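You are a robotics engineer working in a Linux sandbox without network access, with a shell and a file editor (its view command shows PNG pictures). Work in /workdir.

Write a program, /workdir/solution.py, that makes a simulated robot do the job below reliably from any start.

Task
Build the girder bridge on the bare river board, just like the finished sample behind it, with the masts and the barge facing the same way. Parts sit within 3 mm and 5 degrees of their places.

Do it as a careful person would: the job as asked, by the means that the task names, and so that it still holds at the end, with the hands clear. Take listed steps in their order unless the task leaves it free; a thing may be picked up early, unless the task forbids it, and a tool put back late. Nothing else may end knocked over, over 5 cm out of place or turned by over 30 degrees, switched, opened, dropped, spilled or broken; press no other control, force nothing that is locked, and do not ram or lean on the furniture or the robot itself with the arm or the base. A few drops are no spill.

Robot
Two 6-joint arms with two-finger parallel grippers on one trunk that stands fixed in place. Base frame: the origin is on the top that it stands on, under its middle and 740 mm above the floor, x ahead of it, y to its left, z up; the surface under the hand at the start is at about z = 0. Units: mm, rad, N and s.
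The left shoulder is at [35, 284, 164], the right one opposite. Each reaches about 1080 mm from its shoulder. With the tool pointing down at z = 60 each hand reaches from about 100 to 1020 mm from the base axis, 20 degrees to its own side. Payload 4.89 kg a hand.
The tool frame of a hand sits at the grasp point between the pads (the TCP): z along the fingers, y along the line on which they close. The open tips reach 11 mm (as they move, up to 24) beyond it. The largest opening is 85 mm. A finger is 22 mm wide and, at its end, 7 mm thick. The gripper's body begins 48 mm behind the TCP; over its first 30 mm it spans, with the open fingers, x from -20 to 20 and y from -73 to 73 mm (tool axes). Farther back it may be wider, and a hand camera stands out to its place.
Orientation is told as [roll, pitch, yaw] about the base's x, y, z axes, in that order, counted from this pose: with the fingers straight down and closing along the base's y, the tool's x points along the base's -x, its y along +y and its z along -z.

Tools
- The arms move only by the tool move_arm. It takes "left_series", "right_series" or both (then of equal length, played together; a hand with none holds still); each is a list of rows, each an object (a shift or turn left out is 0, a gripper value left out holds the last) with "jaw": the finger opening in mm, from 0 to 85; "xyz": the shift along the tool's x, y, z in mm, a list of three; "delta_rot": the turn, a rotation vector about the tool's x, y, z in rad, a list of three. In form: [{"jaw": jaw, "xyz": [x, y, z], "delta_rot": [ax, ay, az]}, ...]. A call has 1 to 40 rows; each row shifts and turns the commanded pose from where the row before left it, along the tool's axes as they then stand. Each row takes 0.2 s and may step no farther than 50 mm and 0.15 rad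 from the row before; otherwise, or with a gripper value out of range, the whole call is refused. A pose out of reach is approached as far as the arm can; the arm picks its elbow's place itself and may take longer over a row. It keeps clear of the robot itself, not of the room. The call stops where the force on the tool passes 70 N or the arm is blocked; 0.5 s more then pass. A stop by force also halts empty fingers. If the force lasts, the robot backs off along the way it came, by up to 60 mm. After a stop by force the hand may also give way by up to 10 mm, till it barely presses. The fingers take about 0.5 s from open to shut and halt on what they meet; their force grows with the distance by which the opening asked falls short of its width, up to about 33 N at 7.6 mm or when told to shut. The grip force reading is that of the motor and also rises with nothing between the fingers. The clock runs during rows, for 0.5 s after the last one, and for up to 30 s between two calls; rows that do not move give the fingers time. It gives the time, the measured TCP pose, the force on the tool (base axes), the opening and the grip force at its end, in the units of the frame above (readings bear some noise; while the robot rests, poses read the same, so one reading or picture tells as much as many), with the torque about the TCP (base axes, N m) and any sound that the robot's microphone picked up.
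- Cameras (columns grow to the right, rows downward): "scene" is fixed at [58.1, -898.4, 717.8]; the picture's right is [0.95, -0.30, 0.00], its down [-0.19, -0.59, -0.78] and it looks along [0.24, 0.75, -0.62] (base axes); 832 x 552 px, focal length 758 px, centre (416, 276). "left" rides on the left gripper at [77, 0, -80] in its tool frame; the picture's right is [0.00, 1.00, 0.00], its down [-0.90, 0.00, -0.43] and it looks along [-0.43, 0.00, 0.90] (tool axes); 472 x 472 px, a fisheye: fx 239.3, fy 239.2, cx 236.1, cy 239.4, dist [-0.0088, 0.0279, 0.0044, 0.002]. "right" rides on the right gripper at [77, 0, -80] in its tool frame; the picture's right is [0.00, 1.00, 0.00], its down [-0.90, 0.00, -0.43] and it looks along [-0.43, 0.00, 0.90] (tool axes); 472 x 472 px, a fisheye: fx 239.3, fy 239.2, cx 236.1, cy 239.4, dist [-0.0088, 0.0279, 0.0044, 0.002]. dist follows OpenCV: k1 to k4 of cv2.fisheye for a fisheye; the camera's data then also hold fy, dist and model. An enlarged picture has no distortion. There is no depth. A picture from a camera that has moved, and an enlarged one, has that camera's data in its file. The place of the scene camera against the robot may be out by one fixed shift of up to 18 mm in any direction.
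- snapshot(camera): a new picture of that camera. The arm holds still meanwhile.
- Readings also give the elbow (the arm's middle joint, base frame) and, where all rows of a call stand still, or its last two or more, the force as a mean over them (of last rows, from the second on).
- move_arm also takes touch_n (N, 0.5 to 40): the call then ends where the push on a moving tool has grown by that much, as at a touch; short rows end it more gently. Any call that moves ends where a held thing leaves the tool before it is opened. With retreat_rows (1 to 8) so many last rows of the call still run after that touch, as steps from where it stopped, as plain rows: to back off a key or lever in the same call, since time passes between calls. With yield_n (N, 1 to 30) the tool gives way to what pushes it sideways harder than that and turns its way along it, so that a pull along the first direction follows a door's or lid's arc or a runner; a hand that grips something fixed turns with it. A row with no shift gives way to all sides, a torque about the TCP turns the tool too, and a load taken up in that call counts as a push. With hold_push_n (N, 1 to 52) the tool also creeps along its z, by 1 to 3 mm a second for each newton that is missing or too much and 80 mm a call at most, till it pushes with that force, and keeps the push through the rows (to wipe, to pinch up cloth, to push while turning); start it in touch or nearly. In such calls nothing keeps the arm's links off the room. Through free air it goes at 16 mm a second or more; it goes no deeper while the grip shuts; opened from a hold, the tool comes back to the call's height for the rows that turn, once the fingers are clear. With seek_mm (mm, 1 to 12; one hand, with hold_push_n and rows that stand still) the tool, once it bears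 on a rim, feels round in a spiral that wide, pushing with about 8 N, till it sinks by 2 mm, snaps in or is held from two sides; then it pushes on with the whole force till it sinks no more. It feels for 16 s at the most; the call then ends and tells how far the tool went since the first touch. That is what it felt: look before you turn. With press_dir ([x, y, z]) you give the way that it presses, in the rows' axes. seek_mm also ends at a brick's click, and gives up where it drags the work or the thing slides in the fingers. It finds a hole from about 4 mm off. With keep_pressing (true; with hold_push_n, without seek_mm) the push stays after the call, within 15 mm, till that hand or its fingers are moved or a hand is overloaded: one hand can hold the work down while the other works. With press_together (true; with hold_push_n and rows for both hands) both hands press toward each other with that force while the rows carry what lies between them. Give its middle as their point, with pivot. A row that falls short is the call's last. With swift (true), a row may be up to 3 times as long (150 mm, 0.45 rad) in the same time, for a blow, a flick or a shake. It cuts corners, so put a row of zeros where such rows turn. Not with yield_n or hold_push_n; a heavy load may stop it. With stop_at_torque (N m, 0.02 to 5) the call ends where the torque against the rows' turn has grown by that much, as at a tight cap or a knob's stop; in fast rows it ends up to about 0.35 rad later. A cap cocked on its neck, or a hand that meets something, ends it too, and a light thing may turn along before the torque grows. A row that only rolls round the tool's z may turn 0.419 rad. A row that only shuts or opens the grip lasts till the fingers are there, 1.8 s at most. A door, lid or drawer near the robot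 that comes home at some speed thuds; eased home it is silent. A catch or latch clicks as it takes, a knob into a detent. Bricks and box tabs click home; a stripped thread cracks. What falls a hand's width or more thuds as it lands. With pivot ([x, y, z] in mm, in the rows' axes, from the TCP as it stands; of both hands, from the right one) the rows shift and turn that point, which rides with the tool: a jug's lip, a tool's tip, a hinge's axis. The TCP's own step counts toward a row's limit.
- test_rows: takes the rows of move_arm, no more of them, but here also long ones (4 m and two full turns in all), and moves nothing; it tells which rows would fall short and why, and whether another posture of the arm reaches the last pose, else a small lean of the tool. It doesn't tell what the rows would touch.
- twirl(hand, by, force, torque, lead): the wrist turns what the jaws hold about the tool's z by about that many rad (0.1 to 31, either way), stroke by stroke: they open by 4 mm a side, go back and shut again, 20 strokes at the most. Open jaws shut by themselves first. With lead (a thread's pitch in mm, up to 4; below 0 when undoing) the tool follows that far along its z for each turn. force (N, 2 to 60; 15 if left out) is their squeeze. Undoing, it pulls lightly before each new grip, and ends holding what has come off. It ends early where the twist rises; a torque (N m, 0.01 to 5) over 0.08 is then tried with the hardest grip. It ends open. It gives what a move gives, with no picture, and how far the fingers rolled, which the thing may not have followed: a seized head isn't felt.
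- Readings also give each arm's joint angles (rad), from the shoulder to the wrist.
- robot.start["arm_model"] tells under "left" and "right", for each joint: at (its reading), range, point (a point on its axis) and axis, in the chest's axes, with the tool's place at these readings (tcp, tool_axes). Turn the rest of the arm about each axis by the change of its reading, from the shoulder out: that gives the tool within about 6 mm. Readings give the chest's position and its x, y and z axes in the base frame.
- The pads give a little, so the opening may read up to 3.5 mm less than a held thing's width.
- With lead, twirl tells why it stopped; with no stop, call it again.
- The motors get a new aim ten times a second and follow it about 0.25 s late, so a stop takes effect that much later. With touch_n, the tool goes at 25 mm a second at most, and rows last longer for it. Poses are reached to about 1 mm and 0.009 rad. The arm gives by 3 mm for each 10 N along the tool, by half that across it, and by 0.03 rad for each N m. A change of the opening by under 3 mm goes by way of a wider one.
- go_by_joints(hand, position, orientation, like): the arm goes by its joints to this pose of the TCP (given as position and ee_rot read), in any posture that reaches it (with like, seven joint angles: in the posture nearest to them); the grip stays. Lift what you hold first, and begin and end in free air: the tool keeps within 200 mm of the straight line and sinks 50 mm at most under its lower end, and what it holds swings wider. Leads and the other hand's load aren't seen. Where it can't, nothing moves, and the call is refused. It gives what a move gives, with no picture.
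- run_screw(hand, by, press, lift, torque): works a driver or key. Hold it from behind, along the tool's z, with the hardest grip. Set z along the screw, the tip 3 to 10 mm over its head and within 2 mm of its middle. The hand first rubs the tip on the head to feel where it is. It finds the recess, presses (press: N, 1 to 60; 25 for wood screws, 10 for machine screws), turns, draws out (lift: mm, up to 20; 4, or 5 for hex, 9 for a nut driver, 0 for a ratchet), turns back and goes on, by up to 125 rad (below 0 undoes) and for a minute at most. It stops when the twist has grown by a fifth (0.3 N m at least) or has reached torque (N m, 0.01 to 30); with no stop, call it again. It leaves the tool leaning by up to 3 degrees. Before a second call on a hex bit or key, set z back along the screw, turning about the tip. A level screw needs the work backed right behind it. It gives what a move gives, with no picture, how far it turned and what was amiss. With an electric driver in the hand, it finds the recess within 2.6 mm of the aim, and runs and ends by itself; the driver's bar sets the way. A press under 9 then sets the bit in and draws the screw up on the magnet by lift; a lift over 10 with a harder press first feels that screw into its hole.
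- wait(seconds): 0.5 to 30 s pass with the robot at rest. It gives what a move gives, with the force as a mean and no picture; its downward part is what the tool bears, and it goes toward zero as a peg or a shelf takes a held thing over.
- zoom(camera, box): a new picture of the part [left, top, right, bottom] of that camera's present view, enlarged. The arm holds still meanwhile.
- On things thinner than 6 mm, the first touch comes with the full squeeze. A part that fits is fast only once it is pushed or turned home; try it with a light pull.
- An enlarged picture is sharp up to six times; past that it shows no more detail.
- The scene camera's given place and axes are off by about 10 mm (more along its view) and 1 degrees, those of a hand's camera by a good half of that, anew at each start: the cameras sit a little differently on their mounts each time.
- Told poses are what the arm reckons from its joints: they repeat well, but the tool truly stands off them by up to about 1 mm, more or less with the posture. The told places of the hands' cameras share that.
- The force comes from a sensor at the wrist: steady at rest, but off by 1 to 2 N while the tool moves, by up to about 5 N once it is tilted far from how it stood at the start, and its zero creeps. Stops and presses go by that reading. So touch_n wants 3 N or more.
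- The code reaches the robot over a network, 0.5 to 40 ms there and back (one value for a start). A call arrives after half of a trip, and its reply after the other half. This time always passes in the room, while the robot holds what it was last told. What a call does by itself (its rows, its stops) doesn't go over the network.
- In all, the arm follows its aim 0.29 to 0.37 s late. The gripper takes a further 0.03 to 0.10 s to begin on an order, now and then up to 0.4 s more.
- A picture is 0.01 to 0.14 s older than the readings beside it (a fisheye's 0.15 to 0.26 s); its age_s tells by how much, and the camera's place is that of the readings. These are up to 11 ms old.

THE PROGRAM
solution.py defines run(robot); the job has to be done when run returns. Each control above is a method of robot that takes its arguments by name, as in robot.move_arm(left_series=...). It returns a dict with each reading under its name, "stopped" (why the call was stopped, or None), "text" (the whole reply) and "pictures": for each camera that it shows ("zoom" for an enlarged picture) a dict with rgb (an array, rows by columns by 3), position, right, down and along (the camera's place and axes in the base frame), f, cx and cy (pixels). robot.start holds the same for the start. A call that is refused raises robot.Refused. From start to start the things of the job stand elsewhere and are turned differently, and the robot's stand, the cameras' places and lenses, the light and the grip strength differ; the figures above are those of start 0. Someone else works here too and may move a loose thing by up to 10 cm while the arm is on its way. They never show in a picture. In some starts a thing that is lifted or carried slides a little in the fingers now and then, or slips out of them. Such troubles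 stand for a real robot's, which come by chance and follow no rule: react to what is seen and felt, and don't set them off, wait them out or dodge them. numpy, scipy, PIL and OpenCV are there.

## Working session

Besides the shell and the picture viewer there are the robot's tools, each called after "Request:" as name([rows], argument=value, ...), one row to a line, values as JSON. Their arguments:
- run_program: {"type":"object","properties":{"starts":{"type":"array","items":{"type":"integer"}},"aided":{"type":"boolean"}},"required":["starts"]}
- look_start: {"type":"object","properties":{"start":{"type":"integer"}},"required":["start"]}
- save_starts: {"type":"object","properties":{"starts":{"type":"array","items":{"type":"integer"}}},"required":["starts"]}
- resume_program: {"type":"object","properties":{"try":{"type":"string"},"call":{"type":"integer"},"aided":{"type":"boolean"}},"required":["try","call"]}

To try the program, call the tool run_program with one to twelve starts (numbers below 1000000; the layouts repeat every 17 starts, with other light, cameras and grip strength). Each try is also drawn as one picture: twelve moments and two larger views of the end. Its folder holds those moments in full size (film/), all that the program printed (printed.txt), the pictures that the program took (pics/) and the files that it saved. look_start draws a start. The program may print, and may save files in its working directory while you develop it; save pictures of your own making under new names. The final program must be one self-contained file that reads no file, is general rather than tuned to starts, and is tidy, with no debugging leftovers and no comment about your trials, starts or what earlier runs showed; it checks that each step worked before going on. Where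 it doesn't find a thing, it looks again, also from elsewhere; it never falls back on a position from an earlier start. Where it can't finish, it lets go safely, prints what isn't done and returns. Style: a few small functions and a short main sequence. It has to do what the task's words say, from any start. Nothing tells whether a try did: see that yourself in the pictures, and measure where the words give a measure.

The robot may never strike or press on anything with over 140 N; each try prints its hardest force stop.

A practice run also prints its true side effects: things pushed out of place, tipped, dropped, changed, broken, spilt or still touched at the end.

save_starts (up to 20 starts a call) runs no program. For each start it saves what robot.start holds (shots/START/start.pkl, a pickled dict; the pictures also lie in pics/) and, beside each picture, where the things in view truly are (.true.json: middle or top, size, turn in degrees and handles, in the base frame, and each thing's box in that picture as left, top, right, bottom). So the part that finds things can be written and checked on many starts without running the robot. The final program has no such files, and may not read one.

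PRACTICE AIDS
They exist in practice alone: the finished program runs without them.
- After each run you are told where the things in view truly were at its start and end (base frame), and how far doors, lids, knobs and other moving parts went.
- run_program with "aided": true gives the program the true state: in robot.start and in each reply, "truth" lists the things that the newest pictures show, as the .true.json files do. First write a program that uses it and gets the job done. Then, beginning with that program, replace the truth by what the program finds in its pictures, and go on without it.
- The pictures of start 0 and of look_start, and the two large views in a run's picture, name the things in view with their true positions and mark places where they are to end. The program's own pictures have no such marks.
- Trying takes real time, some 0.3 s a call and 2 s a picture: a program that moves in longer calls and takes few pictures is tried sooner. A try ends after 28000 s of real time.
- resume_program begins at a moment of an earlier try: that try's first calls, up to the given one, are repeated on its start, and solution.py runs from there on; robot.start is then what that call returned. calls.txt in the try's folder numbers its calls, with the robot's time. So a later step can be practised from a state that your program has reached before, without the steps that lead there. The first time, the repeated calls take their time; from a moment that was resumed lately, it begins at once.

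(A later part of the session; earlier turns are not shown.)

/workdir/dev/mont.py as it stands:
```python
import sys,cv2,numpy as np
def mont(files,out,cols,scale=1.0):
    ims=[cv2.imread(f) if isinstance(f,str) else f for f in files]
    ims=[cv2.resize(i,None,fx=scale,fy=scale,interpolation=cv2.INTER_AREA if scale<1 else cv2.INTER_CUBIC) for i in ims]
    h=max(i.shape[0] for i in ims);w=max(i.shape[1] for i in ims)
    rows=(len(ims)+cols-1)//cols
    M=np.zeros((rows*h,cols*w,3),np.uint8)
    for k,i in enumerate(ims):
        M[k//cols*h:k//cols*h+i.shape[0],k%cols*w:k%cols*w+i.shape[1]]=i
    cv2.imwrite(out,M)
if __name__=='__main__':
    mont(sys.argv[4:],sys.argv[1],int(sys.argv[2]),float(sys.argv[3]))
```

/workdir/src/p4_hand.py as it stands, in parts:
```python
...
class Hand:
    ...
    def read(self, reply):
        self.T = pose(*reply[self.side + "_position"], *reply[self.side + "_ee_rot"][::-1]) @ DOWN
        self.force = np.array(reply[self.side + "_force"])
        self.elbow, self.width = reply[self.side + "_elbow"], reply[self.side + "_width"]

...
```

```bash
cd /workdir; grep -n -E "TROUBLE|lost|pick|locate|placed|grip|aside|slide|found|meeting|offered" runs/030_start95/log.txt | cut -c1-200 | head -220
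```

```text
23:[c174 v50 667s] pick pier right (189.4,90.2,0.0,92.3) cost 0 lean 0.0
24:[c181 v52 681s]   found (189.4,90.0,-0.0,92.2) 0.87
27:[c188 v53 693s]   grip [ 0.54 -0.31 -0.82  0.1   0.   -0.1 ] 55.9 [-1.5 -0.3  0. ]
31:[c190 v53 700s] TROUBLE the right arm stopped: stopped in row 20 (right hand): the held thing left the tool; the commanded pose is now the measured one
35:[c227 v61 795s]   lost abutment (167.3,160.7,0.0,-130.0)
47:[c245 v67 874s]   locate pier (336.0,95.2,51.9,92.6 up [-0.13 -0.06  0.99]) 0.15 -0 (318.2,83.9,25.5,-75.2 up [-1.   -0.    0.01]) 0.86 92 (318.2,83.9,25.5,104.8 up [1.   0.   0.01]) 0.86 92 (318.2
55:[c265 v73 967s]   locate abutment (163.4,158.8,-0.2,50.9 up [-0.11  0.01  0.99]) 0.21 -0 (217.4,167.1,-0.8,-128.3) 0.86 295 (201.5,147.4,29.4,51.4 up [-1.    0.   -0.06]) 0.57 8 (217.4,167.1,-0.8,-
57:[c267 v73 986s] pick pier left (318.2,83.9,25.5,104.8 up [1.   0.   0.01]) cost 2.06 lean 0.51
58:[c274 v75 997s]   found (318.1,83.9,25.3,104.8 up [ 1.  0. -0.]) 0.82
61:[c281 v76 1005s]   grip [-0.04  0.62  0.01  0.14  0.   -0.12] 55.9 [-0.3  0.5  0.6]
62:[c282 v76 1007s]   aside (450.0,99.8,0.0,-90.0)
75:[c311 v82 1063s] pick pier left (450.7,99.8,-0.0,-89.9) cost 0 lean 0.0
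76:[c318 v84 1072s]   found (450.5,99.7,-0.4,-90.2) 0.85
79:[c326 v85 1082s]   grip [ 0.16 -0.46 -0.3  -0.02 -0.05 -0.13] 55.9 [-0.1  0.1 -0.2]
95:[c340 v88 1115s]   placed [-0.29  0.    0.27  0.   -0.02 -0.13]
99:[c353 v91 1135s] pick abutment left (217.4,167.1,0.0,-128.3) cost 0 lean 0.0
100:[c360 v93 1146s]   found (217.1,166.6,0.1,-128.3) 0.79
103:[c370 v94 1161s]   grip [-0.42 -0.02 -1.    0.11 -0.19  0.32] 55.9 [-1.   0.6  3.9]
119:[c385 v97 1224s]   placed [ 0.03  0.16  0.13 -0.04  0.03  0.25]
126:[c402 v101 1247s] pick abutment left (485.0,-201.6,0.0,-73.5) cost 0 lean 0.0
127:[c410 v103 1261s]   found (485.1,-202.4,-0.2,-73.5) 0.81
130:[c419 v104 1274s]   grip [ 0.51 -0.19 -0.27  0.13 -0.21  0.2 ] 55.9 [ 0.1 -0.2 -0.4]
146:[c433 v107 1329s]   placed [ 0.17 -0.37  0.15 -0.01  0.01 -0.08]
150:[c446 v110 1345s] pick barge left (507.9,4.8,0.0,-98.3) cost 1 lean 0.0
151:[c453 v112 1359s]   found (508.1,4.4,0.1,-98.4) 0.82
154:[c466 v113 1378s]   grip [ 0.66  0.52 -0.39  0.21  0.13  0.25] 17.9 [ 0.3  0.1 -0.4]
170:[c481 v116 1423s]   placed [ 0.34 -0.27  0.11  0.01  0.    0.29]
176:[c497 v120 1445s] pick deck left (546.6,407.7,0.0,23.7) cost 0 lean 0.0
177:[c504 v122 1456s]   found (546.4,407.3,-0.1,23.7) 0.93
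180:[c514 v123 1470s]   grip [-0.37  0.12 -0.65  0.28 -0.25 -0.37] 58.0 [-0.4 -0.3 -0.5]
185:[c517 v123 1490s] TROUBLE the left arm stopped: stopped in row 17 (left hand): the held thing left the tool; the commanded pose is now the measured one
200:[c566 v137 1627s]   locate deck (337.9,27.8,84.8,-89.9 up [ 0.   -0.04 -1.  ]) 0.42 -0 (334.7,24.0,55.4,-89.8) 0.93 923 (334.7,24.0,55.4,90.2) 0.93 923 (334.7,24.0,55.4,90.2) 0.93 923
205:[c579 v140 1667s] pick deck left (440.9,-70.3,0.0,84.2) cost 0 lean 0.0
206:[c586 v142 1681s]   found (441.2,-70.0,0.0,84.3) 0.93
209:[c595 v143 1700s]   grip [ 0.34 -0.04 -0.44 -0.02 -0.23  0.18] 58.0 [-0.6  0.1  1.1]
227:[c607 v146 1751s]   placed [ 0.15 -0.63  0.25 -0.02  0.05  0.  ]
231:[c623 v150 1781s] pick girder left (396.2,386.2,0.0,76.5) cost 0 lean 0.0
232:[c631 v152 1798s]   found (396.1,385.6,-0.8,76.5) 0.77
235:[c642 v153 1815s]   grip [-0.08  0.02  0.11 -0.07 -0.17  0.19] 6.8 [-0.3 -0.5  0.3]
251:[c655 v156 1887s]   placed [ 0.65 -0.31  0.34  0.01 -0.07 -0.02]
255:[c671 v160 1909s] pick girder left (244.8,-244.3,0.0,-126.5) cost 0 lean 0.0
256:[c679 v162 1926s]   found (244.5,-245.3,-0.4,-126.6) 0.78
259:[c686 v163 1938s]   grip [ 0.01  0.45  0.59 -0.03 -0.31  0.  ] 6.8 [-0.4 -0.2  0.3]
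275:[c699 v166 2016s]   placed [-0.46  0.2   0.33 -0.06  0.07 -0.19]
279:[c715 v170 2038s] pick girder left (330.0,-184.9,0.0,85.8) cost 0 lean 0.0
280:[c722 v172 2051s]   found (329.9,-185.5,-0.7,85.7) 0.75
283:[c731 v173 2065s]   grip [-0.2  -0.12  0.11 -0.02  0.1  -0.1 ] 6.8 [-0.5 -0.3  0.7]
287:[c733 v173 2075s] TROUBLE the left arm stopped: stopped in row 21 (left hand): the held thing left the tool; the commanded pose is now the measured one
299:[c782 v187 2237s]   locate girder (469.8,-69.5,81.6,-94.1 up [ 0.06 -0.03 -1.  ]) 0.27 -0 (458.3,-107.7,-1.0,85.1) 0.72 197 (458.3,-107.7,-1.0,85.1) 0.72 197 (458.3,-107.7,-1.0,85.1) 0.72 197 (458
304:[c798 v191 2283s] pick girder left (458.3,-107.7,0.0,85.1) cost 0 lean 0.0
305:[c805 v193 2296s]   found (458.2,-107.3,-0.5,85.1) 0.76
308:[c812 v194 2307s]   grip [ 0.34 -0.48  0.45  0.12  0.01 -0.03] 6.8 [ 0.  -0.7  0.4]
324:[c826 v197 2379s]   placed [ 0.12 -0.38  0.81 -0.09 -0.04 -0.02]
328:[c845 v200 2424s] pick girder right (193.9,373.3,0.0,-120.3) cost 20.25 lean 0.55
329:[c853 v202 2443s]   found (193.9,372.4,0.0,-120.3) 0.95
332:[c860 v203 2455s]   grip [-0.37 -0.19  0.16 -0.12  0.11 -0.12] 7.3 [1.4 1.2 2. ]
348:[c873 v206 2520s]   placed [ 0.04  0.59  0.66  0.06 -0.01 -0.  ]
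349:[c873 v206 2520s]   lost girder (311.4,174.7,66.1,-89.9)
350:[c873 v206 2520s] TROUBLE the girder does not sit in its place
355:[c910 v214 2607s]   lost barge (281.4,161.8,11.2,90.4)
366:[c929 v220 2700s]   locate girder (307.5,177.6,68.8,89.6 up [-0.    0.05  1.  ]) 0.36 -0 (289.0,159.0,38.2,72.5 up [ 0.06  0.86 -0.51]) 0.79 345 (290.7,158.7,29.3,-107.6 up [-0.02 -0.99 -0.15]) 0.
376:[c948 v226 2776s]   locate barge (281.1,162.0,10.1,89.4) 0.67 10 (389.5,151.2,23.7,30.5 up [ 0.12 -0.99  0.07]) 0.61 4 (389.7,18.1,25.4,27.8 up [ 0.09 -0.99  0.05]) 0.67 8 (389.6,20.4,20.0,-65.9 u
385:[c968 v232 2850s]   locate barge (277.7,158.2,10.8,-90.4) 0.64 4 (389.7,194.8,28.9,64.9 up [ 0.03 -1.    0.07]) 0.53 -0 (390.0,198.2,33.7,174.6 up [-0.48 -0.88  0.05]) 0.55 0 (389.3,193.3,21.3,150
391:[c986 v238 2906s]   locate barge (281.5,162.1,9.8,91.6 up [-0.04 -0.04  1.  ]) 0.63 4 (389.6,105.7,20.6,51.4 up [ 0.02 -1.    0.02]) 0.57 2 (380.6,104.0,29.4,170.7 up [ 0.39 -0.92 -0.06]) 0.55 -0 
398:[c1004 v244 2960s]   locate barge (281.6,161.8,20.4,-89.1 up [ 0.01 -0.   -1.  ]) 0.45 -0 (379.2,-1.5,94.7,-75.5 up [-1.    0.04  0.02]) 0.53 -0 (395.0,-0.0,81.0,-0.1 up [ 1.   -0.05  0.05]) 0.46 
405:[c1023 v250 3007s]   locate barge (281.4,161.8,11.2,90.4) 0.00 -1 (395.9,180.9,124.5,144.5 up [-0.05 -1.    0.04]) 0.51 -0 (396.4,174.4,89.6,-0.1 up [1.   0.05 0.04]) 0.46 -0 (392.3,179.6,81.5,178
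411:[c1041 v256 3055s]   locate barge (281.4,161.8,11.2,90.4) 0.00 -1 (398.7,118.2,137.8,-42.1 up [0.02 1.   0.02]) 0.41 -0 (384.3,121.1,144.7,0.5 up [-0.99 -0.13  0.07]) 0.43 -0 (380.0,111.0,126.2,-1
418:[c1067 v262 3140s]   locate barge (281.4,161.8,11.2,90.4) 0.00 -1 (327.0,-43.0,67.9,0.6 up [0.65 0.07 0.76]) 0.37 -0 (319.4,-47.2,66.8,-63.7 up [ 0.49 -0.84  0.23]) 0.39 -0 (333.9,-32.3,58.2,-61.8
420:[c1069 v262 3159s] pick girder right (289.0,159.0,38.2,72.5 up [ 0.06  0.86 -0.51]) cost 7.16 lean 0.54
421:[c1076 v264 3169s]   found (288.9,159.0,38.5,72.4 up [ 0.06  0.86 -0.51]) 0.92
424:[c1086 v265 3183s]   grip [-0.05 -0.07  0.47  0.02 -0.3   0.25] 8.1 [0.9 2.1 0.8]
426:[c1088 v265 3193s]   meeting (495.1,25.5,152.9,-138.9 up [0.09 0.7  0.71]) 0
431:[c1097 v267 3262s]   offered [ 0.22 -0.63 -0.43  0.01  0.02  0.28] 0.87
432:[c1101 v267 3271s]   grip [-0.29 -0.35 -0.19 -0.07  0.38 -0.23] 6.8 [-0.7 -2.5  0. ]
433:[c1109 v267 3291s]   aside (490.0,99.6,0.0,-120.0)
444:[c1139 v273 3344s] pick girder left (490.3,99.2,-0.2,-119.7) cost 0 lean 0.0
445:[c1146 v275 3354s]   found (490.2,98.9,-0.5,-119.8) 0.78
448:[c1153 v276 3364s]   grip [-0.11 -0.22 -0.32  0.19  0.32  0.14] 6.8 [-0.3 -0.7  1.3]
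464:[c1166 v279 3422s]   placed [ 0.   -0.25  1.2   0.03 -0.02 -0.3 ]
469:[c1182 v283 3441s] pick brace left (314.4,505.9,0.0,87.3) cost 0 lean 0.0
470:[c1189 v285 3449s]   found (314.2,505.4,-0.4,87.3) 0.85
473:[c1196 v286 3459s]   grip [-0.25  0.23 -0.26  0.23  0.09 -0.02] 58.0 [-0.2 -1.   0.2]
478:[c1198 v286 3475s] TROUBLE the left arm stopped: stopped in row 27 (left hand): the held thing left the tool; the commanded pose is now the measured one
483:[c1229 v294 3544s]   lost barge (281.0,162.0,9.8,89.4)
494:[c1248 v300 3602s]   locate brace (472.9,292.2,20.2,-91.5 up [-0.03  0.1  -0.99]) 0.26 -0 (471.4,349.4,-0.9,85.5) 0.85 276 (471.4,349.4,-0.9,85.5) 0.85 276 (471.4,349.4,-0.9,-94.5) 0.85 276 (471.4
499:[c1267 v306 3659s]   locate barge (285.1,160.9,13.4,89.9 up [-0.11  0.08  0.99]) 0.31 -0 (274.4,164.0,12.3,57.2) 0.77 50 (274.7,163.9,12.1,57.0 up [ 0.02 -0.05  1.  ]) 0.76 52 (279.7,160.9,21.5,-1
501:[c1269 v306 3686s] pick barge left (274.7,163.9,12.1,57.0 up [ 0.02 -0.05  1.  ]) cost 9.82 lean 0.89
502:[c1276 v308 3697s]   found (274.8,164.2,12.0,57.5) 0.87
505:[c1288 v309 3716s]   grip [ 0.07  0.19  0.1  -0.4  -0.03  0.08] 17.9 [-2.1 -0.9  0.4]
507:[c1290 v309 3724s]   meeting (194.8,-154.9,131.1,-90.0 up [-0.31 -0.64  0.7 ]) 2
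512:[c1299 v311 3759s]   offered [-0.65  0.46  1.53 -0.62  0.14 -0.98] 0.95
513:[c1305 v311 3773s]   grip [-0.09  0.25  0.24  0.26 -0.05  0.26] 17.9 [ 0.7  0.1 -0.5]
514:[c1313 v311 3805s]   aside (290.0,-180.4,0.0,-120.0)
525:[c1346 v318 3875s] pick barge right (289.9,-180.2,0.4,-120.1) cost 11.25 lean 0.55
526:[c1353 v320 3888s]   found (290.6,-180.3,0.7,-120.1) 0.95
529:[c1361 v321 3900s]   grip [-0.02 -1.86 -5.05 -0.36  0.1  -0.03] 47.3 [ 4.9  2.4 10.9]
530:[c1363 v321 3903s] TROUBLE the fingers missed the barge
542:[c1400 v329 4006s]   lost barge (290.5,-180.4,0.7,-120.1)
545:[c1418 v335 4057s]   locate barge (287.2,-183.8,-0.9,-127.9) 0.77 66 (287.1,-183.8,-1.0,-128.0) 0.77 66 (287.1,-183.8,-1.0,-128.0) 0.77 65 (287.1,-183.8,-1.0,-128.0) 0.77 65 (287.1,-183.9,-1.0,-12
550:[c1440 v339 4116s] pick barge right (287.2,-183.8,0.0,-127.9) cost 11.25 lean 0.55
551:[c1447 v341 4125s]   found (287.6,-183.4,0.5,-127.8) 0.92
554:[c1459 v342 4135s]   grip [-1.06  1.64 -5.33  0.16  0.11  0.39] 47.3 [ 5.1  1.5 12.1]
555:[c1461 v342 4138s] TROUBLE the fingers missed the barge
570:[c1520 v354 4248s] pick barge right (287.6,-183.4,0.6,-127.8) cost 11.25 lean 0.55
571:[c1527 v356 4263s]   found (284.3,-185.1,0.6,-135.4) 0.96
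574:[c1535 v357 4273s]   grip [ 0.11 -1.09 -4.94 -0.05 -0.07 -0.04] 46.8 [ 5.1 -0.4 11.5]
575:[c1537 v357 4276s] TROUBLE the fingers missed the barge
587:[c1574 v365 4358s]   lost barge (284.0,-185.1,0.3,-135.4)
590:[c1592 v371 4400s]   locate barge (279.8,-181.0,-0.8,-143.4 up [-0.13 -0.07  0.99]) 0.23 -0 (273.0,-185.5,-0.9,-151.3) 0.77 74 (273.0,-185.5,-0.9,-151.2) 0.77 73 (273.0,-185.6,-1.0,-151.3) 0.77 70
595:[c1614 v375 4445s] pick barge right (273.0,-185.5,0.0,-151.3) cost 11.25 lean 0.55
598:[c1624 v377 4457s]   found (273.3,-185.2,0.5,-151.2) 0.89
601:[c1631 v378 4465s]   grip [-0.13  2.07 -5.13  0.19 -0.   -0.13] 47.3 [ 5.2 -1.3 12.9]
602:[c1633 v378 4468s] TROUBLE the fingers missed the barge
617:[c1692 v390 4582s] pick barge right (273.3,-185.4,0.4,-151.2) cost 11.25 lean 0.55
620:[c1701 v392 4591s]   found (269.9,-184.9,0.5,-158.3) 0.89
623:[c1712 v393 4600s]   grip [-0.13 -2.28 -4.82 -0.43 -0.13  0.06] 46.8 [ 6.4 -0.9 12.3]
624:[c1714 v393 4602s] TROUBLE the fingers missed the barge
640:[c1773 v405 4703s] pick barge right (269.8,-185.0,0.6,-158.3) cost 11.25 lean 0.55
641:[c1781 v407 4714s]   found (266.0,-184.4,0.7,-166.8) 0.92
644:[c1791 v408 4723s] TROUBLE the right arm falls short
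657:[c1830 v416 4797s] pick barge left (265.9,-184.4,0.6,-166.8) cost 1 lean 0.0
658:[c1837 v418 4807s]   found (265.2,-184.9,-0.3,-166.8) 0.81
661:[c1845 v419 4817s]   grip [ 0.12 -0.05 -0.7  -0.36 -0.25 -0.05] 17.9 [ 0.1 -1.5  0. ]
662:[c1846 v419 4819s]   aside (330.0,-216.4,0.0,-120.0)
674:[c1883 v426 4914s] pick barge right (329.6,-216.9,-0.0,-120.0) cost 11.25 lean 0.55
675:[c1890 v428 4927s]   found (330.2,-216.1,0.1,-120.1) 0.91
678:[c1899 v429 4937s]   grip [-0.19  1.72 -4.67  0.43 -0.12  0.14] 46.8 [ 3.5  0.6 12.5]
679:[c1901 v429 4941s] TROUBLE the fingers missed the barge
691:[c1938 v437 5017s]   lost barge (330.2,-216.1,0.3,-120.0)
695:[c1963 v443 5080s]   locate barge (326.7,-218.3,0.2,-130.8) 0.86 99 (326.7,-218.3,0.2,-130.8) 0.86 100 (326.7,-218.3,0.2,-130.8) 0.86 100 (326.7,-218.3,0.2,-130.8) 0.87 100 (326.7,-218.3,0.2,-130.
699:[c1979 v447 5106s] pick barge right (326.7,-218.3,0.0,-130.8) cost 11.25 lean 0.55
700:[c1986 v449 5117s]   found (327.2,-218.8,0.6,-130.8) 0.95
703:[c1997 v450 5128s]   grip [ 1.16  0.13  0.38 -0.09 -0.01  0.3 ] 58.8 [-0.6  0.   0.6]
721:[c2014 v453 5186s]   placed [ 0.25  0.48  0.18 -0.    0.01 -0.34]
724:[c2030 v457 5206s] pick brace right (476.6,-341.6,0.0,151.5) cost 0 lean 0.0
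725:[c2037 v459 5218s]   found (476.6,-341.6,0.3,151.7) 0.93
728:[c2049 v460 5231s]   grip [ 0.62 -0.22 -0.48 -0.08  0.05  0.13] 58.0 [-1.3 -0.5  0. ]
746:[c2064 v463 5286s]   placed [ 1.06  0.65 -0.57 -0.02 -0.03 -0.13]
751:[c2077 v466 5304s] pick brace right (471.4,349.4,0.0,85.5) cost 0 lean 0.0
753:[c2085 v468 5312s]   found (471.2,349.2,-0.5,85.5) 0.99
756:[c2093 v469 5322s]   grip [-0.43 -0.2  -0.27  0.02  0.28  0.24] 58.0 [-0.3 -0.5  1.1]
774:[c2105 v472 5370s]   placed [-1.23 -0.63  0.03 -0.12 -0.03 -0.1 ]
778:[c2124 v475 5409s] pick mast left (449.2,159.6,0.0,-57.4) cost 0 lean 0.0
779:[c2131 v477 5419s]   found (449.4,159.8,-0.4,-57.1) 0.86
782:[c2138 v478 5430s]   grip [ 0.4  -0.29  0.29 -0.02 -0.14  0.24] 4.7 [-0.2 -2.   0.2]
798:[c2153 v481 5480s]   placed [ 0.16  0.37 -0.9   0.09  0.01  0.1 ]
801:[c2167 v484 5499s] pick mast left (429.5,212.5,0.0,68.8) cost 0 lean 0.0
802:[c2174 v486 5509s]   found (429.0,212.5,-0.2,69.9) 0.88
805:[c2182 v487 5519s]   grip [ 0.39  0.16 -0.25 -0.19  0.26 -0.13] 4.7 [ 0.1 -2.1 -0.3]
810:[c2184 v487 5532s] TROUBLE the left arm stopped: stopped in row 9 (left hand): the held thing left the tool; the commanded pose is now the measured one
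828:[c2234 v501 5683s]   locate mast (409.8,250.5,119.3,-10.8 up [-0.09  0.01 -1.  ]) 0.13 -0 (428.0,215.5,-0.6,73.1) 0.80 64 (265.0,185.6,78.9,179.1 up [ 0.9  -0.42  0.13]) 0.51 -0 (428.0,215.3,-0.8,
832:[c2255 v504 5747s] pick mast right (428.0,215.5,0.0,73.1) cost 0 lean 0.0
833:[c2262 v506 5756s]   found (427.8,215.7,0.4,73.1) 0.92
836:[c2271 v507 5768s]   grip [ 0.31  0.41  0.42 -0.18  0.22 -0.21] 4.7 [-0.4 -1.   0.8]
852:[c2283 v510 5807s]   placed [-0.24 -1.31 -0.27 -0.06  0.07 -0.56]
```

```bash
cd /workdir; cat /tmp/loc.py; cat dev/env.py; cat /tmp/v.py; cat dev/build.sh; ls dev; ls runs/030_start92 runs/030_start92/film; du -sh runs/030_start92/*
```

```text
import sys; sys.path.insert(0,'/workdir/dev')
import env; from env import *
def cases(runs):
    for run in runs:
        lines=open(f'/workdir/runs/{run}/log.txt').read().split('\n'); V=None
        for l in lines:
            m=re.match(r'\[c\d+ v(\d+) \S+\s+locate (\w+) \(([-\d.]+),([-\d.]+),([-\d.]+),([-\d.]+)',l)
            if m:
                if V is None: V,_=load(run)
                n=int(m[1]); ids=[i for i in range(n-6,n) if V[i].who=='views_round']
                yield run,V,ids,BYNAME[m[2]],pose(*map(float,m.groups()[2:5]),np.radians(float(m[6]))),l
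def aim_of(views):
    A=np.zeros((3,3));b=np.zeros(3)
    for v in views:
        d=v.T[:3,:3]@unit(np.r_[(np.array(v.rgb.shape[1::-1])/2-v.centre)/v.f,1]);P=np.eye(3)-np.outer(d,d);A+=P;b+=P@v.T[:3,3]
    return np.linalg.lstsq(A,b,rcond=None)[0]
def others_of(v):
    kn=[(BYNAME[n].shape,T) for n,T in v.log['known']]
    S=[T for n,T in v.log['known'] if n==SAMPLE.name][0]
    if not any(n=='mast' and T[2,3]>80 for n,T in v.log['known']):
        kn+=[(p.kind.shape,S@ON_PLINTH@p.seat) for p in design(Part(BOARD,seat=pose())) if p.kind in (MAST,BARGE)]
    return kn+[(FOOT,pose(60,y)) for y in (420,-420)]+[(TRUNK,pose())]
if __name__=='__main__':
  for run,V,ids,kind,T0,l in cases(sys.argv[1:]):
    if len(ids)<2: continue
    views=[V[i] for i in ids]; aim=aim_of(views); out=[]; env.note=lambda *a: out.append(' '.join(str(round(x,2) if isinstance(x,float) else x) for x in a))
    old=max(re.findall(r'(\([^()]*\)) (\d\.\d\d)',l),key=lambda x:x[1])
    t=time.time(); f=locate(Part(kind,T0),views,others_of(views[-1]),aim,170)
    print(run[4:],ids[0],len(ids),kind.name,'OLD',*old,'NEW',show(f.T),f'{f.match:.2f} {f.evidence:.0f} {time.time()-t:.0f}s rough{len(out)-1}',flush=True)
    for v in views: v.rgb=v.file; v.__dict__.pop('hues',None)
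# offline helpers: load source parts, recorded views, truth
import sys,glob,pickle,json,time,re,os
sys.path.insert(0,'/workdir/dev')
from mont import mont
for _f in sorted(glob.glob('/workdir/src/p*.py')): exec(compile(open(_f).read(),_f,'exec'))
np.set_printoptions(suppress=True,precision=2,linewidth=200)
class H: pass
def note(*a): print(*a)
BYNAME={k.name:k for k in (PIER,BARGE,ABUTMENT,DECK,BRACE,MAST,GIRDER,BOARD,SAMPLE)}
def show(T):
    return f"({T[0,3]:.1f},{T[1,3]:.1f},{T[2,3]:.1f},{np.degrees(yaw_of(T)):.1f}" + (f" up {T[2,:3].round(2)})" if T[2,2] < .999 else ")")
def dd(T): return untwist(T) * [1, 1, 1, 57.3, 57.3, 57.3]
class LazyView(View):
    def __getattribute__(self,n):
        x=object.__getattribute__(self,n)
        if n=='rgb' and isinstance(x,str): x=self.rgb=cv2.imread(x)[...,::-1].astype(np.float32)
        return x
def fake_hand(side):
    h=Hand.__new__(Hand);h.side=side;h.outward=1 if side=='left' else -1;h.base=np.array([60,420.*h.outward,164]);return h
def arm_of(side,T):
    h=fake_hand(side);h.T=T;d=h.links(T)[-1]-h.base;L=np.linalg.norm(d);hd=h.heading((T@WRIST)[:3,3]);u=pose(yaw=hd)[:3,0]
    e=np.arctan2(d[2],d@u)+np.arccos(np.clip((425**2+L*L-392**2)/(2*425*L),-1,1));h.elbow=h.base+425*(np.cos(e)*u+[0,0,np.sin(e)])
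    return h.upper_arm()
def load(run,final=True):
    L=pickle.load(open(f'/workdir/runs/{run}/views.pkl','rb'));F=sorted(glob.glob(f'/workdir/runs/{run}/pics/*_zoom.png'),key=lambda f:int(os.path.basename(f).split('_')[0]))
    assert len(F)==len(L),(len(F),len(L))
    hands={};V=[]
    for l,f in zip(L,F):
        if l['side'] not in hands:
            h=hands[l['side']]=H();h.side=l['side'];h.mount=l['mount'];h.first=l['mount'].copy()
            h.lens={'rgb':cv2.imread(f'/workdir/runs/{run}/pics/000_{h.side}.png')[...,::-1]}
            if 'wood_colour' in globals(): h.wood=wood_colour(h.lens['rgb'])
        h=hands[l['side']]
        if final: h.mount=l['mount']
        v=LazyView(f,l['f'],l['centre'],h,l['tool'],[(fingers(round(l['width'])),l['tool']),arm_of(l['side'],l['tool'])]+[(BYNAME[n].shape,T) for n,T in l.get('past',[])]);v.who=l['who'];v.file=f;v.log=l;V.append(v)
    return V,hands
NAMES={'stone pier':PIER,'red barge':BARGE,'stone abutment':ABUTMENT,'track deck':DECK,'green top brace':BRACE,'catenary mast':MAST,'green side girder':GIRDER,'river board':BOARD}
BOARDS={2:(329,0),5:(329,0),6:(329,-500),10:(329,100),12:(329,0),14:(229,0)}
def truth(start):
    s=start%17;T={}
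    for c in ['scene','left','right']:
        for t in json.load(open(f'/workdir/shots/{s}/pics/000_{c}.true.json'))['things']:
            if t['name'] in NAMES: T[t['name'],tuple(t['centre'])]=t
    out=[]
    for (n,c),t in sorted(T.items()):
        k=NAMES[n];out.append(Part(k,pose(c[0],c[1],0,np.radians(t['yaw']))@pose(*-k.shape.middle[:2])))
    if s==7: out.append(Part(GIRDER,pose(159,-269,0,np.radians(-73))@pose(*-GIRDER.shape.middle[:2])))
    if not any(p.kind is BOARD for p in out): out.append(Part(BOARD,pose(*BOARDS[s],0,-np.pi/2)))
    return out
def draw(v,bodies,k=2,others=()):
    im=cv2.resize(v.rgb[...,::-1].astype(np.uint8),None,fx=k,fy=k,interpolation=cv2.INTER_CUBIC)
    for i,(S,T) in enumerate(bodies):
        e=visible_edges(S,T,v,[b for j,b in enumerate(bodies) if j!=i]+list(others))
        for a,b in zip(v.project(apply(T,S.mids[e]-S.spans[e]*.3)),v.project(apply(T,S.mids[e]+S.spans[e]*.3))):
            cv2.line(im,tuple(((a*k+(k-1)/2)*16).astype(int)),tuple(((b*k+(k-1)/2)*16).astype(int)),(255,0,255),1,cv2.LINE_AA,4)
    return im
import sys
exec(open('/workdir/dev/env.py').read())
run=sys.argv[1];V,hands=load(run)
ims=[]
for i in map(int,sys.argv[2:]):
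    v=V[i];kn=[(BYNAME[n].shape,T) for n,T in v.log['known']]
    im=draw(v,kn,k=1);im=cv2.resize(im,(600,int(600*im.shape[0]/im.shape[1])));cv2.putText(im,f'{i} {v.who}',(5,20),0,.6,(0,0,255),2);ims.append(im)
H=max(i.shape[0] for i in ims);ims=[cv2.copyMakeBorder(i,0,H-i.shape[0],0,0,0) for i in ims]
while len(ims)%3: ims.append(ims[0]*0)
cv2.imwrite('/tmp/v.png',np.vstack([np.hstack(ims[i:i+3]) for i in range(0,len(ims),3)]))
#!/bin/bash
# build.sh [extra files] : development build
cd /workdir
cat src/p*.py dev/hooks.py "$@" > solution.py
python -c "import ast;ast.parse(open('solution.py').read())" && wc -l solution.py
base.py
build.sh
dims.py
drops.py
env.py
final.sh
hooks.py
lay.py
map.py
mont.py
pmodels.py
rec1.py
rec2.py
rec3.py
rect.py
resume.sh
sample.py
showex.py
sift_ba.py
runs/030_start92:
calls.txt
checkpoints.pkl
film
film.png
log.txt
pics
printed.txt
solution.py
views.pkl

runs/030_start92/film:
00_0s.png
01_130s.png
02_371s.png
03_874s.png
04_1330s.png
05_2051s.png
06_3143s.png
07_3868s.png
08_4753s.png
09_5851s.png
10_7200s.png
11_8492s.png
92K	runs/030_start92/calls.txt
336K	runs/030_start92/checkpoints.pkl
3.5M	runs/030_start92/film
1.6M	runs/030_start92/film.png
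124K	runs/030_start92/log.txt
349M	runs/030_start92/pics
4.0K	runs/030_start92/printed.txt
96K	runs/030_start92/solution.py
760K	runs/030_start92/views.pkl
```

```bash
cd /workdir; sed -n 666,691p runs/030_start92/log.txt | cut -c1-900; echo; sed -n 328,350p runs/030_start95/log.txt | cut -c1-260; echo; sed -n 1206,1237p runs/030_start92/log.txt | cut -c1-260
```

```text
[c1876 v525 4915s] pick girder right (268.8,-284.4,0.0,74.3) cost 0 lean 0.0
[c1883 v527 4927s]   found (268.8,-284.4,0.5,74.3) 0.89
[c1886 v528 4930s]   remeasure girder (268.9,-284.3,0.5,74.4) 0.96
[c1886 v528 4930s]   remeasure girder (268.8,-284.4,0.7,74.3) 0.9
[c1890 v528 4937s]   grip [-0.28 -0.34 -0.09 -0.26  0.23  0.  ] 6.8 [-0.7 -0.2  0.6]
[c1890 v528 4938s]   bridge (229.0,49.5,0.3,-90.1) 0.89
[c1890 v528 4938s]   remeasure deck (235.2,-25.3,56.4,-89.8) 0.84
[c1894 v529 4954s]   load [-0.   -0.03 -0.26 -0.12 -0.07  0.04] 0.94 23.93
[c1894 v529 4955s]   load [-0.05 -0.03 -0.21 -0.12 -0.06  0.04] 0.94 23.9
[c1894 v529 4956s]   load [-0.02 -0.03 -0.21 -0.11 -0.13  0.04] 0.94 23.94
[c1894 v529 4957s]   load [-0.02 -0.03 -0.2  -0.11 -0.13  0.04] 0.94 23.93
[c1896 v530 4965s]   load [-0.   -0.04 -0.06 -0.01  0.01 -0.  ] 0.96 24.88
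[c1896 v530 4966s]   load [-0.1  -0.05  0.1  -0.01  0.05 -0.  ] 0.96 25.03
[c1896 v530 4966s]   load [-0.11 -0.05  0.11 -0.02  0.07 -0.  ] 0.96 25.32
[c1896 v530 4967s]   load [-0.15 -0.07  0.18 -0.02  0.09 -0.  ] 0.96 25.35
[c1896 v530 4968s]   bridge (229.1,49.6,0.3,-90.0) 0.89
[c1896 v530 4969s]   remeasure deck (235.3,-25.3,56.4,-89.8) 0.86
[c1898 v530 4986s]   settled [-0.18 -0.37 12.48  0.08  0.12  0.33] [-4.5 -2.7 30.1]
[c1899 v530 4990s]   down [-0.03 -0.54 11.28  0.02 -0.4   0.16] [-1.3 -0.6  4. ] True
[c1900 v530 5002s]   >> seek time_s: 3770.0 left_position: [-454.8, 765.3, 399.0] left_ee_rot: [0.003, 0.002, 2.85] left_force: [-0.7, 2.4, 0.3] left_mean force: [-0.7, 2.05, 0.06] left_torque: [-0.35, -0.06, 0.0] left_width: 85.2 left_gripper_force: 0.0 left_joint angles: [-2.766, 0.286, 0.0, 1.107, 1.391, 1.574, 0.084] left_elbow: [-49.0, 469.9, 572.0] right_position: [211.5, -26.5, 137.4] right_ee_rot: [-0.007, 0.01, -1.567] right_force: [-0.7, -0.1, 0.4] right_mean force: [-1.41, -0.48, 5.66] right_torque: [0.01, -0.04,
[c1900 v530 5002s]   >> stopped in row 3 (right hand): it sank and bears again, or is held from two sides; the commanded pose is now the measured one 3770.0
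[c1900 v530 5002s]   felt [ 0.51  0.27 -1.31 -0.15  0.29 -0.06] [-0.7 -0.1  0.4]
[c1905 v531 5009s]   remeasure girder (207.1,-25.1,66.3,-87.8) 0.41
[c1905 v531 5009s]   placed [-0.52  0.09  0.05  0.04  0.    0.27]
[c1905 v531 5009s]   lost girder (210.8,-25.4,66.4,-89.8)
[c1905 v531 5009s] TROUBLE the girder does not sit in its place

[c845 v200 2424s] pick girder right (193.9,373.3,0.0,-120.3) cost 20.25 lean 0.55
[c853 v202 2443s]   found (193.9,372.4,0.0,-120.3) 0.95
[c856 v203 2447s]   remeasure girder (194.0,372.5,0.1,-120.3) 0.99
[c856 v203 2448s]   remeasure girder (193.9,372.4,0.2,-120.3) 0.97
[c860 v203 2455s]   grip [-0.37 -0.19  0.16 -0.12  0.11 -0.12] 7.3 [1.4 1.2 2. ]
[c860 v203 2456s]   bridge (329.5,99.6,-0.8,-89.8) 0.93
[c860 v203 2457s]   remeasure deck (335.9,174.9,56.2,90.1) 1.0
[c864 v204 2483s]   load [ 0.03  0.16 15.16 -0.61  0.14 -0.25] 0.76 12.05
[c864 v204 2484s]   load [-0.59 -0.01  7.26 -0.78 -0.12 -0.12] 0.77 12.77
[c864 v204 2485s]   load [-0.5   0.16 13.21 -0.54 -3.13 -0.29] 0.8 14.01
[c864 v204 2486s]   load [-4.12  0.05  4.84 -0.56 -4.8  -0.08] 0.8 14.23
[c866 v205 2494s]   load [ 0.   -0.16 -3.6  -0.13  0.21 -0.03] 0.81 14.93
[c866 v205 2494s]   load [ 0.29 -0.16 -3.77 -0.13  0.11 -0.01] 0.81 15.23
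[c866 v205 2495s]   load [ 0.07 -0.14 -0.66 -0.09  0.61 -0.02] 0.8 14.81
[c866 v205 2495s]   load [ 3.55 -0.15 -0.63 -0.13  1.77  0.08] 0.8 15.39
[c866 v205 2498s]   bridge (329.5,99.6,-0.8,-89.8) 0.93
[c866 v205 2498s]   remeasure deck (335.9,174.8,56.2,90.1) 0.99
[c867 v205 2505s]   settled [-0.36 -0.39 11.27 -0.02  0.18 -0.18] [1.2 0.3 1. ]
[c868 v205 2511s]   down [-1.21  0.19 -1.33 -0.02  0.18 -0.18] [1.6 0.2 1.5] True
[c873 v206 2520s]   remeasure girder (306.1,174.2,66.1,-91.7) 0.36
[c873 v206 2520s]   placed [ 0.04  0.59  0.66  0.06 -0.01 -0.  ]
[c873 v206 2520s]   lost girder (311.4,174.7,66.1,-89.9)
[c873 v206 2520s] TROUBLE the girder does not sit in its place

[c3453 v954 8370s] pick girder right (83.1,263.6,0.0,-35.5) cost 2 lean 0.0
[c3461 v956 8384s]   found (82.7,263.5,0.2,-35.5) 0.91
[c3464 v957 8387s]   remeasure girder (82.8,263.6,0.3,-35.5) 0.97
[c3464 v957 8388s]   remeasure girder (82.8,263.5,0.4,-35.5) 0.93
[c3470 v957 8395s]   grip [-0.21 -0.12  0.31 -0.07 -0.15 -0.29] 6.8 [ 0.   0.3 -0.2]
[c3470 v957 8399s]   bridge (229.0,49.7,0.7,-90.0) 0.93
[c3470 v957 8399s]   remeasure deck (235.4,125.5,56.6,89.5) 0.96
[c3474 v958 8425s]   load [ 0.01 -0.   -2.57 -0.12  0.05 -0.35] 0.56 0.66
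[c3474 v958 8427s]   load [ 0.6  -0.12 -6.41 -0.24  0.02  0.  ] 0.6 2.75
[c3474 v958 8429s]   load [ 0.65 -0.05 -7.79 -0.27  1.08  0.12] 0.6 3.37
[c3474 v958 8431s]   load [-1.63  0.73 -4.   -1.06 18.71  0.37] 0.68 8.52
[c3476 v959 8459s]   load [-0.03 -0.6   3.36 -0.66 -0.12  0.27] 0.76 13.72
[c3476 v959 8462s]   load [-0.09 -0.7   2.11 -0.72 -0.02  0.29] 0.77 14.24
[c3476 v959 8464s]   load [-0.1  -0.7   2.25 -0.72  0.03  0.29] 0.76 13.77
[c3476 v959 8467s]   load [-0.9  -0.63  2.35 -0.65  1.13  0.26] 0.78 14.92
[c3476 v959 8471s]   bridge (229.2,49.7,0.7,-90.0) 0.78
[c3476 v959 8472s]   remeasure deck (235.4,125.5,56.6,89.5) 0.75
[c3478 v959 8489s]   settled [ 0.35 -0.01 10.91 -0.04 -0.17  0.36] [-0.6  1.  -0.8]
[c3479 v959 8495s]   down [-0.96  0.05 -4.89 -0.05  0.64  0.3 ] [0.1 1.8 4.6] False
[c3479 v959 8495s] TROUBLE the girder has left the fingers or meets nothing
[c3482 v959 8502s]   aside (330.0,89.7,0.0,90.0)
[c3485 v960 8512s]   load [-0.01 -0.73  8.29  0.9  -0.05 -0.51] 0.76 14.63
[c3485 v960 8514s]   load [ 0.02 -0.63  7.52  1.02  0.02 -0.57] 0.78 15.59
[c3485 v960 8516s]   load [ 0.04 -0.58  6.54  1.04  1.26 -0.66] 0.82 18.16
[c3485 v960 8518s]   load [-2.3  -0.51  5.77  1.12  4.53 -0.61] 0.88 21.2
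[c3526 v968 8621s]   bridge (228.8,49.1,-0.3,-90.2) 0.68
[c3526 v968 8834s]   bridge again (228.9,49.2,-0.3,-90.2) 0.68
[c3526 v968 8834s]   check abutment 2 0.92 [-0.74  0.08  0.58 -0.23]
[c3526 v968 8834s]   check abutment 1 0.95 [ 0.66  0.3  -0.02  1.06]
[c3526 v968 8835s]   check barge 4 0.87 [-0.09 -0.05  0.12 -0.2 ]
[c3526 v968 8836s]   check deck 5 0.36 [-1.3  -0.93 -0.3  -1.25]
[c3526 v968 8836s]   lost deck (235.1,124.7,56.0,89.3)
```

View /workdir/runs/030_start92/film.png

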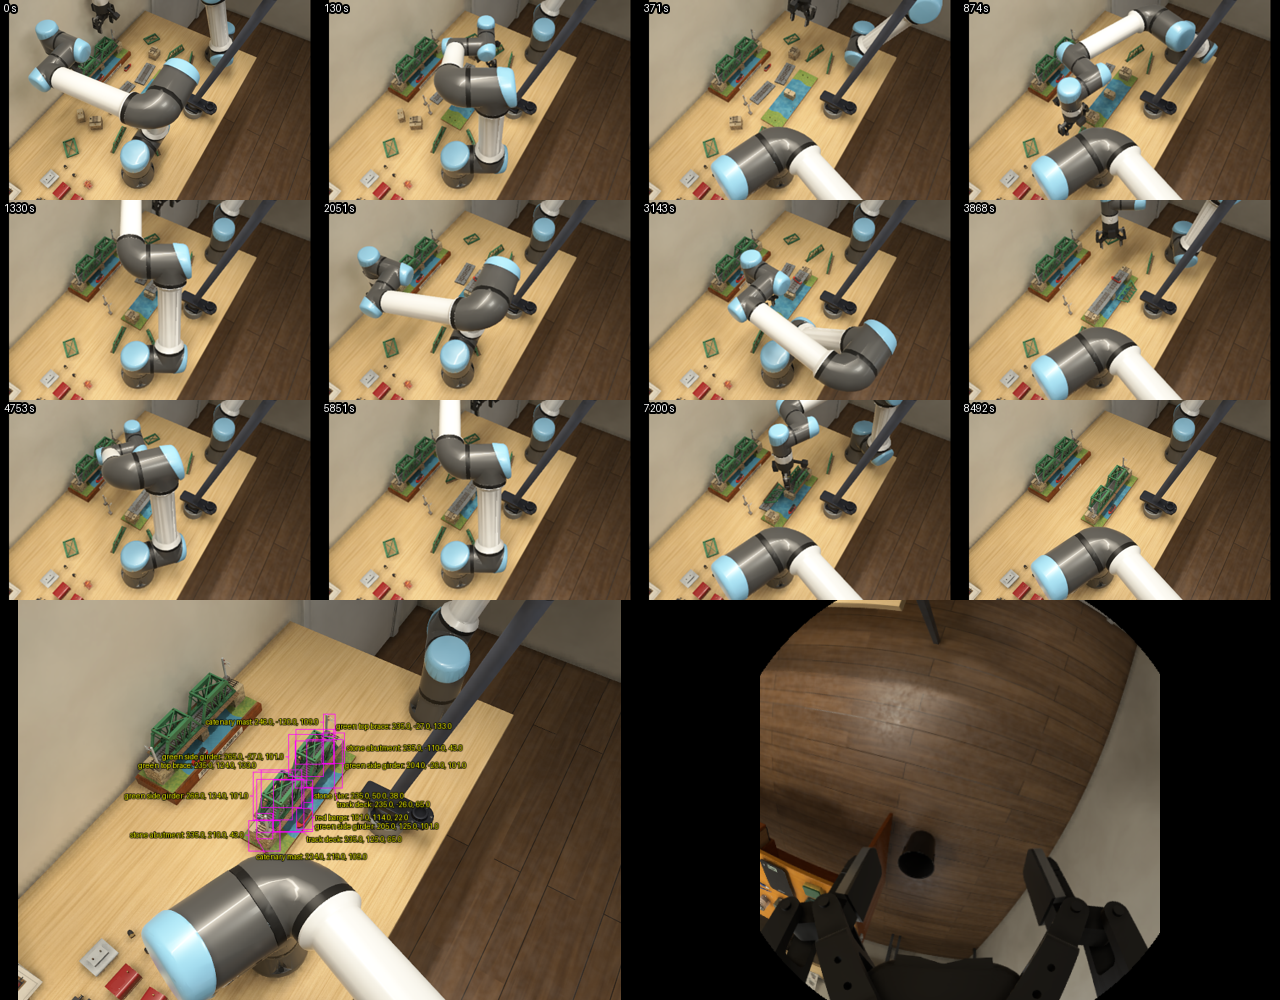

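```bash
cd /workdir; cat > /tmp/ev.py <<'EOF'
import re,glob
rows=[]
for f in sorted(glob.glob('/workdir/runs/0[12]*_start*/log.txt')+glob.glob('/workdir/runs/030*/log.txt')):
    L=open(f).read().split('\n')
    for i,l in enumerate(L):
        m=re.match(r'\[c\d+ v(\d+) \S+\s+locate (\w+) (.*)',l)
        if m:
            c=re.findall(r'(\([^()]*\)) (-?\d\.\d\d) (-?\d+)',m[3])
            if c:
                b=max(c,key=lambda x:int(x[2]))
                if float(b[1])>0.62: rows.append((m[2],int(b[2]),b[1],f.split('/')[-2],m[1],b[0]))
for r in sorted(rows):
    if r[1]<70: print(*r)
print(len(rows))
EOF
python /tmp/ev.py; sed -n 116,137p runs/030_start92/log.txt | cut -c1-160; grep -n stock runs/030_start92/log.txt | grep barge | cut -c1-120
```

```text
barge 1 0.63 030_start92 900 (516.4,110.0,112.6,-8.4 up [-0.05 -1.    0.01])
barge 1 0.67 030_start92 279 (523.5,188.3,136.9,-0.4 up [-1.   -0.05 -0.08])
barge 2 0.63 030_start92 223 (523.8,188.2,136.6,-179.1 up [ 1.    0.02 -0.05])
barge 2 0.64 030_start92 754 (532.3,-45.3,143.0,-1.4 up [1.   0.02 0.06])
barge 2 0.66 030_start92 329 (524.2,190.3,137.1,-88.0 up [-0.98 -0.03  0.18])
barge 2 0.66 030_start92 894 (518.8,110.3,113.9,-157.9 up [ 0.12  0.99 -0.05])
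barge 2 0.69 030_start92 335 (523.5,186.1,136.6,-178.6 up [ 0.99  0.1  -0.1 ])
barge 2 0.70 030_start92 806 (523.4,-44.4,143.8,178.4 up [ 1.   -0.07 -0.06])
barge 4 0.63 030_start95 238 (281.5,162.1,9.8,91.6 up [-0.04 -0.04  1.  ])
barge 4 0.64 030_start95 232 (277.7,158.2,10.8,-90.4)
barge 4 0.74 030_start92 872 (513.1,110.9,112.5,-174.9 up [ 0.06  1.   -0.01])
barge 5 0.70 030_start92 720 (532.9,-47.5,142.9,-1.4 up [1.   0.01 0.07])
barge 10 0.67 030_start95 226 (281.1,162.0,10.1,89.4)
barge 52 0.76 030_start95 306 (274.7,163.9,12.1,57.0 up [ 0.02 -0.05  1.  ])
barge 66 0.77 019_start67 214 (488.6,-64.9,8.2,-98.0 up [-0.02  1.    0.  ])
barge 66 0.77 030_start95 335 (287.2,-183.8,-0.9,-127.9)
mast 64 0.80 030_start95 501 (428.0,215.5,-0.6,73.1)
mast 65 0.77 019_start64 195 (380.6,-273.3,21.2,88.6 up [-0.   -0.98 -0.21])
146
[c320 v78 1029s] TROUBLE the right arm stopped: stopped in row 23 (right hand): the held thing left the tool; the commanded pose is now the measured one
[c353 v86 1091s]   bridge (228.9,49.3,0.1,-90.0) 0.92
[c353 v86 1091s]   check pier 8 0.92 [-0.11 -0.04  0.22 -0.14]
[c353 v86 1091s]   check abutment 4 0.93 [ 0.19 -0.02 -0.15 -0.17]
[c353 v86 1091s]   check abutment 4 0.93 [ 0.13  0.12 -0.22 -0.04]
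[c353 v86 1092s]   check deck 4 0.86 [-0.4  -0.03 -0.19 -0.07]
[c353 v86 1093s]   check deck 4 0.97 [-0.38  0.13  0.14  0.06]
[c353 v86 1093s]   check girder 1 0.87 [-0.03 -0.23  0.   -0.05]
[c353 v86 1093s]   check girder 1 0.89 [ 0.17 -1.    0.03  0.06]
[c353 v86 1093s]   check mast 1 0.91 [ 0.48  0.07 -0.01 -1.09]
[c353 v86 1094s]   check mast 4 0.91 [0.2  0.02 0.11 0.22]
[c372 v92 1136s]   check deck 6 0.89 [-0.11  0.07 -0.03 -0.1 ]
[c372 v92 1136s]   check deck 2 0.96 [-0.38  0.23  0.08  0.08]
[c372 v92 1137s]   check mast 6 0.85 [-0.09  0.13 -0.04 -0.46]
[c372 v92 1138s]   check mast 6 0.89 [0.04 0.14 0.06 0.18]
[c372 v92 1155s]   tumbled (255.2,-22.9,138.2,103.4 up [-1. -0. -0.]) 0.39 12 0.25
[c372 v92 1158s]   tumbled (252.6,-23.7,138.1,103.2 up [-0.99  0.09 -0.06]) 0.39 24 0.25
[c372 v92 1162s]   tumbled (478.2,19.9,104.5,-87.4 up [-0. -1.  0.]) 0.36 35 0.47
[c372 v92 1165s]   tumbled (486.3,18.3,107.1,82.9 up [ 0.08  0.52 -0.85]) 0.39 47 0.47
[c372 v92 1170s]   tumbled (252.1,-24.1,132.4,97.6 up [-1. -0.  0.]) 0.38 59 0.47
[c372 v92 1174s]   tumbled (235.6,-15.3,111.8,30.1 up [-0.96 -0.21 -0.16]) 0.36 71 0.47
[c372 v92 1181s]   locate barge (333.8,137.9,44.6,9.4 up [-0.02  0.1  -0.99]) 0.28 -0 (476.3,17.8,105.8,76.6 up [-0.01  1.    0.04]) 0.50 -0 (476.1,16.9,106.6,-
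17:[c152 v44 586s]   stock barge (455.9,-57.0,0.6,-91.1)
199:[c537 v139 1742s]   stock barge False
210:[c573 v151 1816s]   stock barge False
219:[c609 v161 1907s]   stock barge False
256:[c699 v184 2109s]   stock barge False
265:[c732 v195 2176s]   stock barge False
274:[c768 v205 2258s]   stock barge (581.6,351.0,0.0,171.2)
499:[c1333 v371 3870s]   stock barge False
509:[c1371 v382 3943s]   stock barge False
518:[c1407 v392 4024s]   stock barge (568.4,423.1,0.0,119.8)
597:[c1630 v457 4529s]   stock barge False
606:[c1671 v469 4586s]   stock barge False
615:[c1706 v479 4630s]   stock barge False
649:[c1796 v502 4762s]   stock barge False
657:[c1829 v513 4804s]   stock barge False
664:[c1862 v522 4893s]   stock barge False
713:[c2006 v559 5238s]   stock barge False
721:[c2045 v572 5285s]   stock barge False
729:[c2081 v582 5350s]   stock barge False
748:[c2167 v605 5552s]   stock barge False
757:[c2203 v617 5599s]   stock barge False
765:[c2242 v628 5672s]   stock barge False
784:[c2328 v651 5882s]   stock barge False
792:[c2367 v664 5929s]   stock barge False
800:[c2403 v674 6000s]   stock barge (499.7,453.9,0.0,123.1)
990:[c2935 v820 7228s]   stock barge False
998:[c2973 v831 7284s]   stock barge False
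1006:[c3012 v842 7348s]   stock barge (229.8,579.7,-0.0,174.4)
```

```bash
cd /workdir; export OMP_NUM_THREADS=1 OPENBLAS_NUM_THREADS=1; python /tmp/v.py 030_start92 86 87 88 104 105 106 114 115 116; cat /tmp/plan.py; cat /tmp/ed.py
```

```text
exec(open('/workdir/dev/env.py').read())
class R: pass
Bench.gets_to=lambda self,grip,T: True
def direct_grip(b,parts,goal): return next(direct_grips(b,parts,goal),None)
def from_run(run,call=None):
    C=pickle.load(open(f'/workdir/runs/{run}/checkpoints.pkl','rb'));S=pickle.loads(C[call or max(C)]);b=mk(int(run.split('start')[1])%17)
    b.board.T,b.sample.T,b.back=S['board'],S['sample'],S['back']
    for p,(T,seat) in zip(b.places,S['places']): p.T,p.seat=T,seat
    b.loose=[Part(BYNAME[n],T) for n,T in S['loose']];b.trimmings=[Part(BYNAME[n],T) for n,T in S['trimmings']];return b
def mk(s):
    r=R();r.start=pickle.load(open(f'/workdir/shots/{s}/start.pkl','rb'))
    b=Bench(r);P=truth(s);b.board.T=[p for p in P if p.kind is BOARD][0].T;b.loose=[p for p in P if p.kind is not BOARD]
    b.sample.T=b.board.T@pose(0,335);b.back=corners(b.sample,0)[:,0].max()-5
    return b
if __name__=='__main__':
  for s in map(int,sys.argv[1:]):
    b=mk(s);out=[];t=time.time();tr=0
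    for pl in b.places:
        goal=b.board.T@pl.seat
        g=direct_grip(b,[p for p in b.loose if p.kind is pl.kind],goal)
        if g is None:
            out.append(pl.kind.name[:3]+':NONE');b.loose.remove([p for p in b.loose if p.kind is pl.kind][0])
        else:
            rl=clearances(b,g.part);turn=best_turn(b,g,goal)
            b.active=h=g.hand;b.loose.remove(g.part);h.T=g.part.T@g.tool;h.load=g.part;h.held=inv(g.tool);h.width=g.width
            t1=time.time();rs=b.low_routes(h,pose(z=HOVER)@goal@turn@g.tool);tr+=time.time()-t1
            z=np.array([(T@h.held)[2,3] for T in rs[0]]) if rs else np.zeros(1)
            out.append(f"{pl.kind.name[:3]}:{g.hand.side[0]}{g.cost:.0f}/{hindrance(b,rl,g,g.part.T)}/{hindrance(b,rl,g,goal@turn)}".replace('0/0/0','')+f"[{len(z)},{(z<20).mean():.1f},{z.max():.0f}]");h.load=None
        pl.T=goal
    print(s,' '.join(out),round(time.time()-t),round(tr),flush=True)
def sub(f,a,b,n=1):
    f='/workdir/'+f
    s=open(f).read(); assert s.count(a)>=1,(f,a); assert n==0 or s.count(a)==n,(f,a,s.count(a)); open(f,'w').write(s.replace(a,b))
def between(f,a,b,new):
    f='/workdir/'+f
    s=open(f).read(); i=s.index(a); j=s.index(b,i+1) if b else len(s); open(f,'w').write(s[:i]+new+s[j:])
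```

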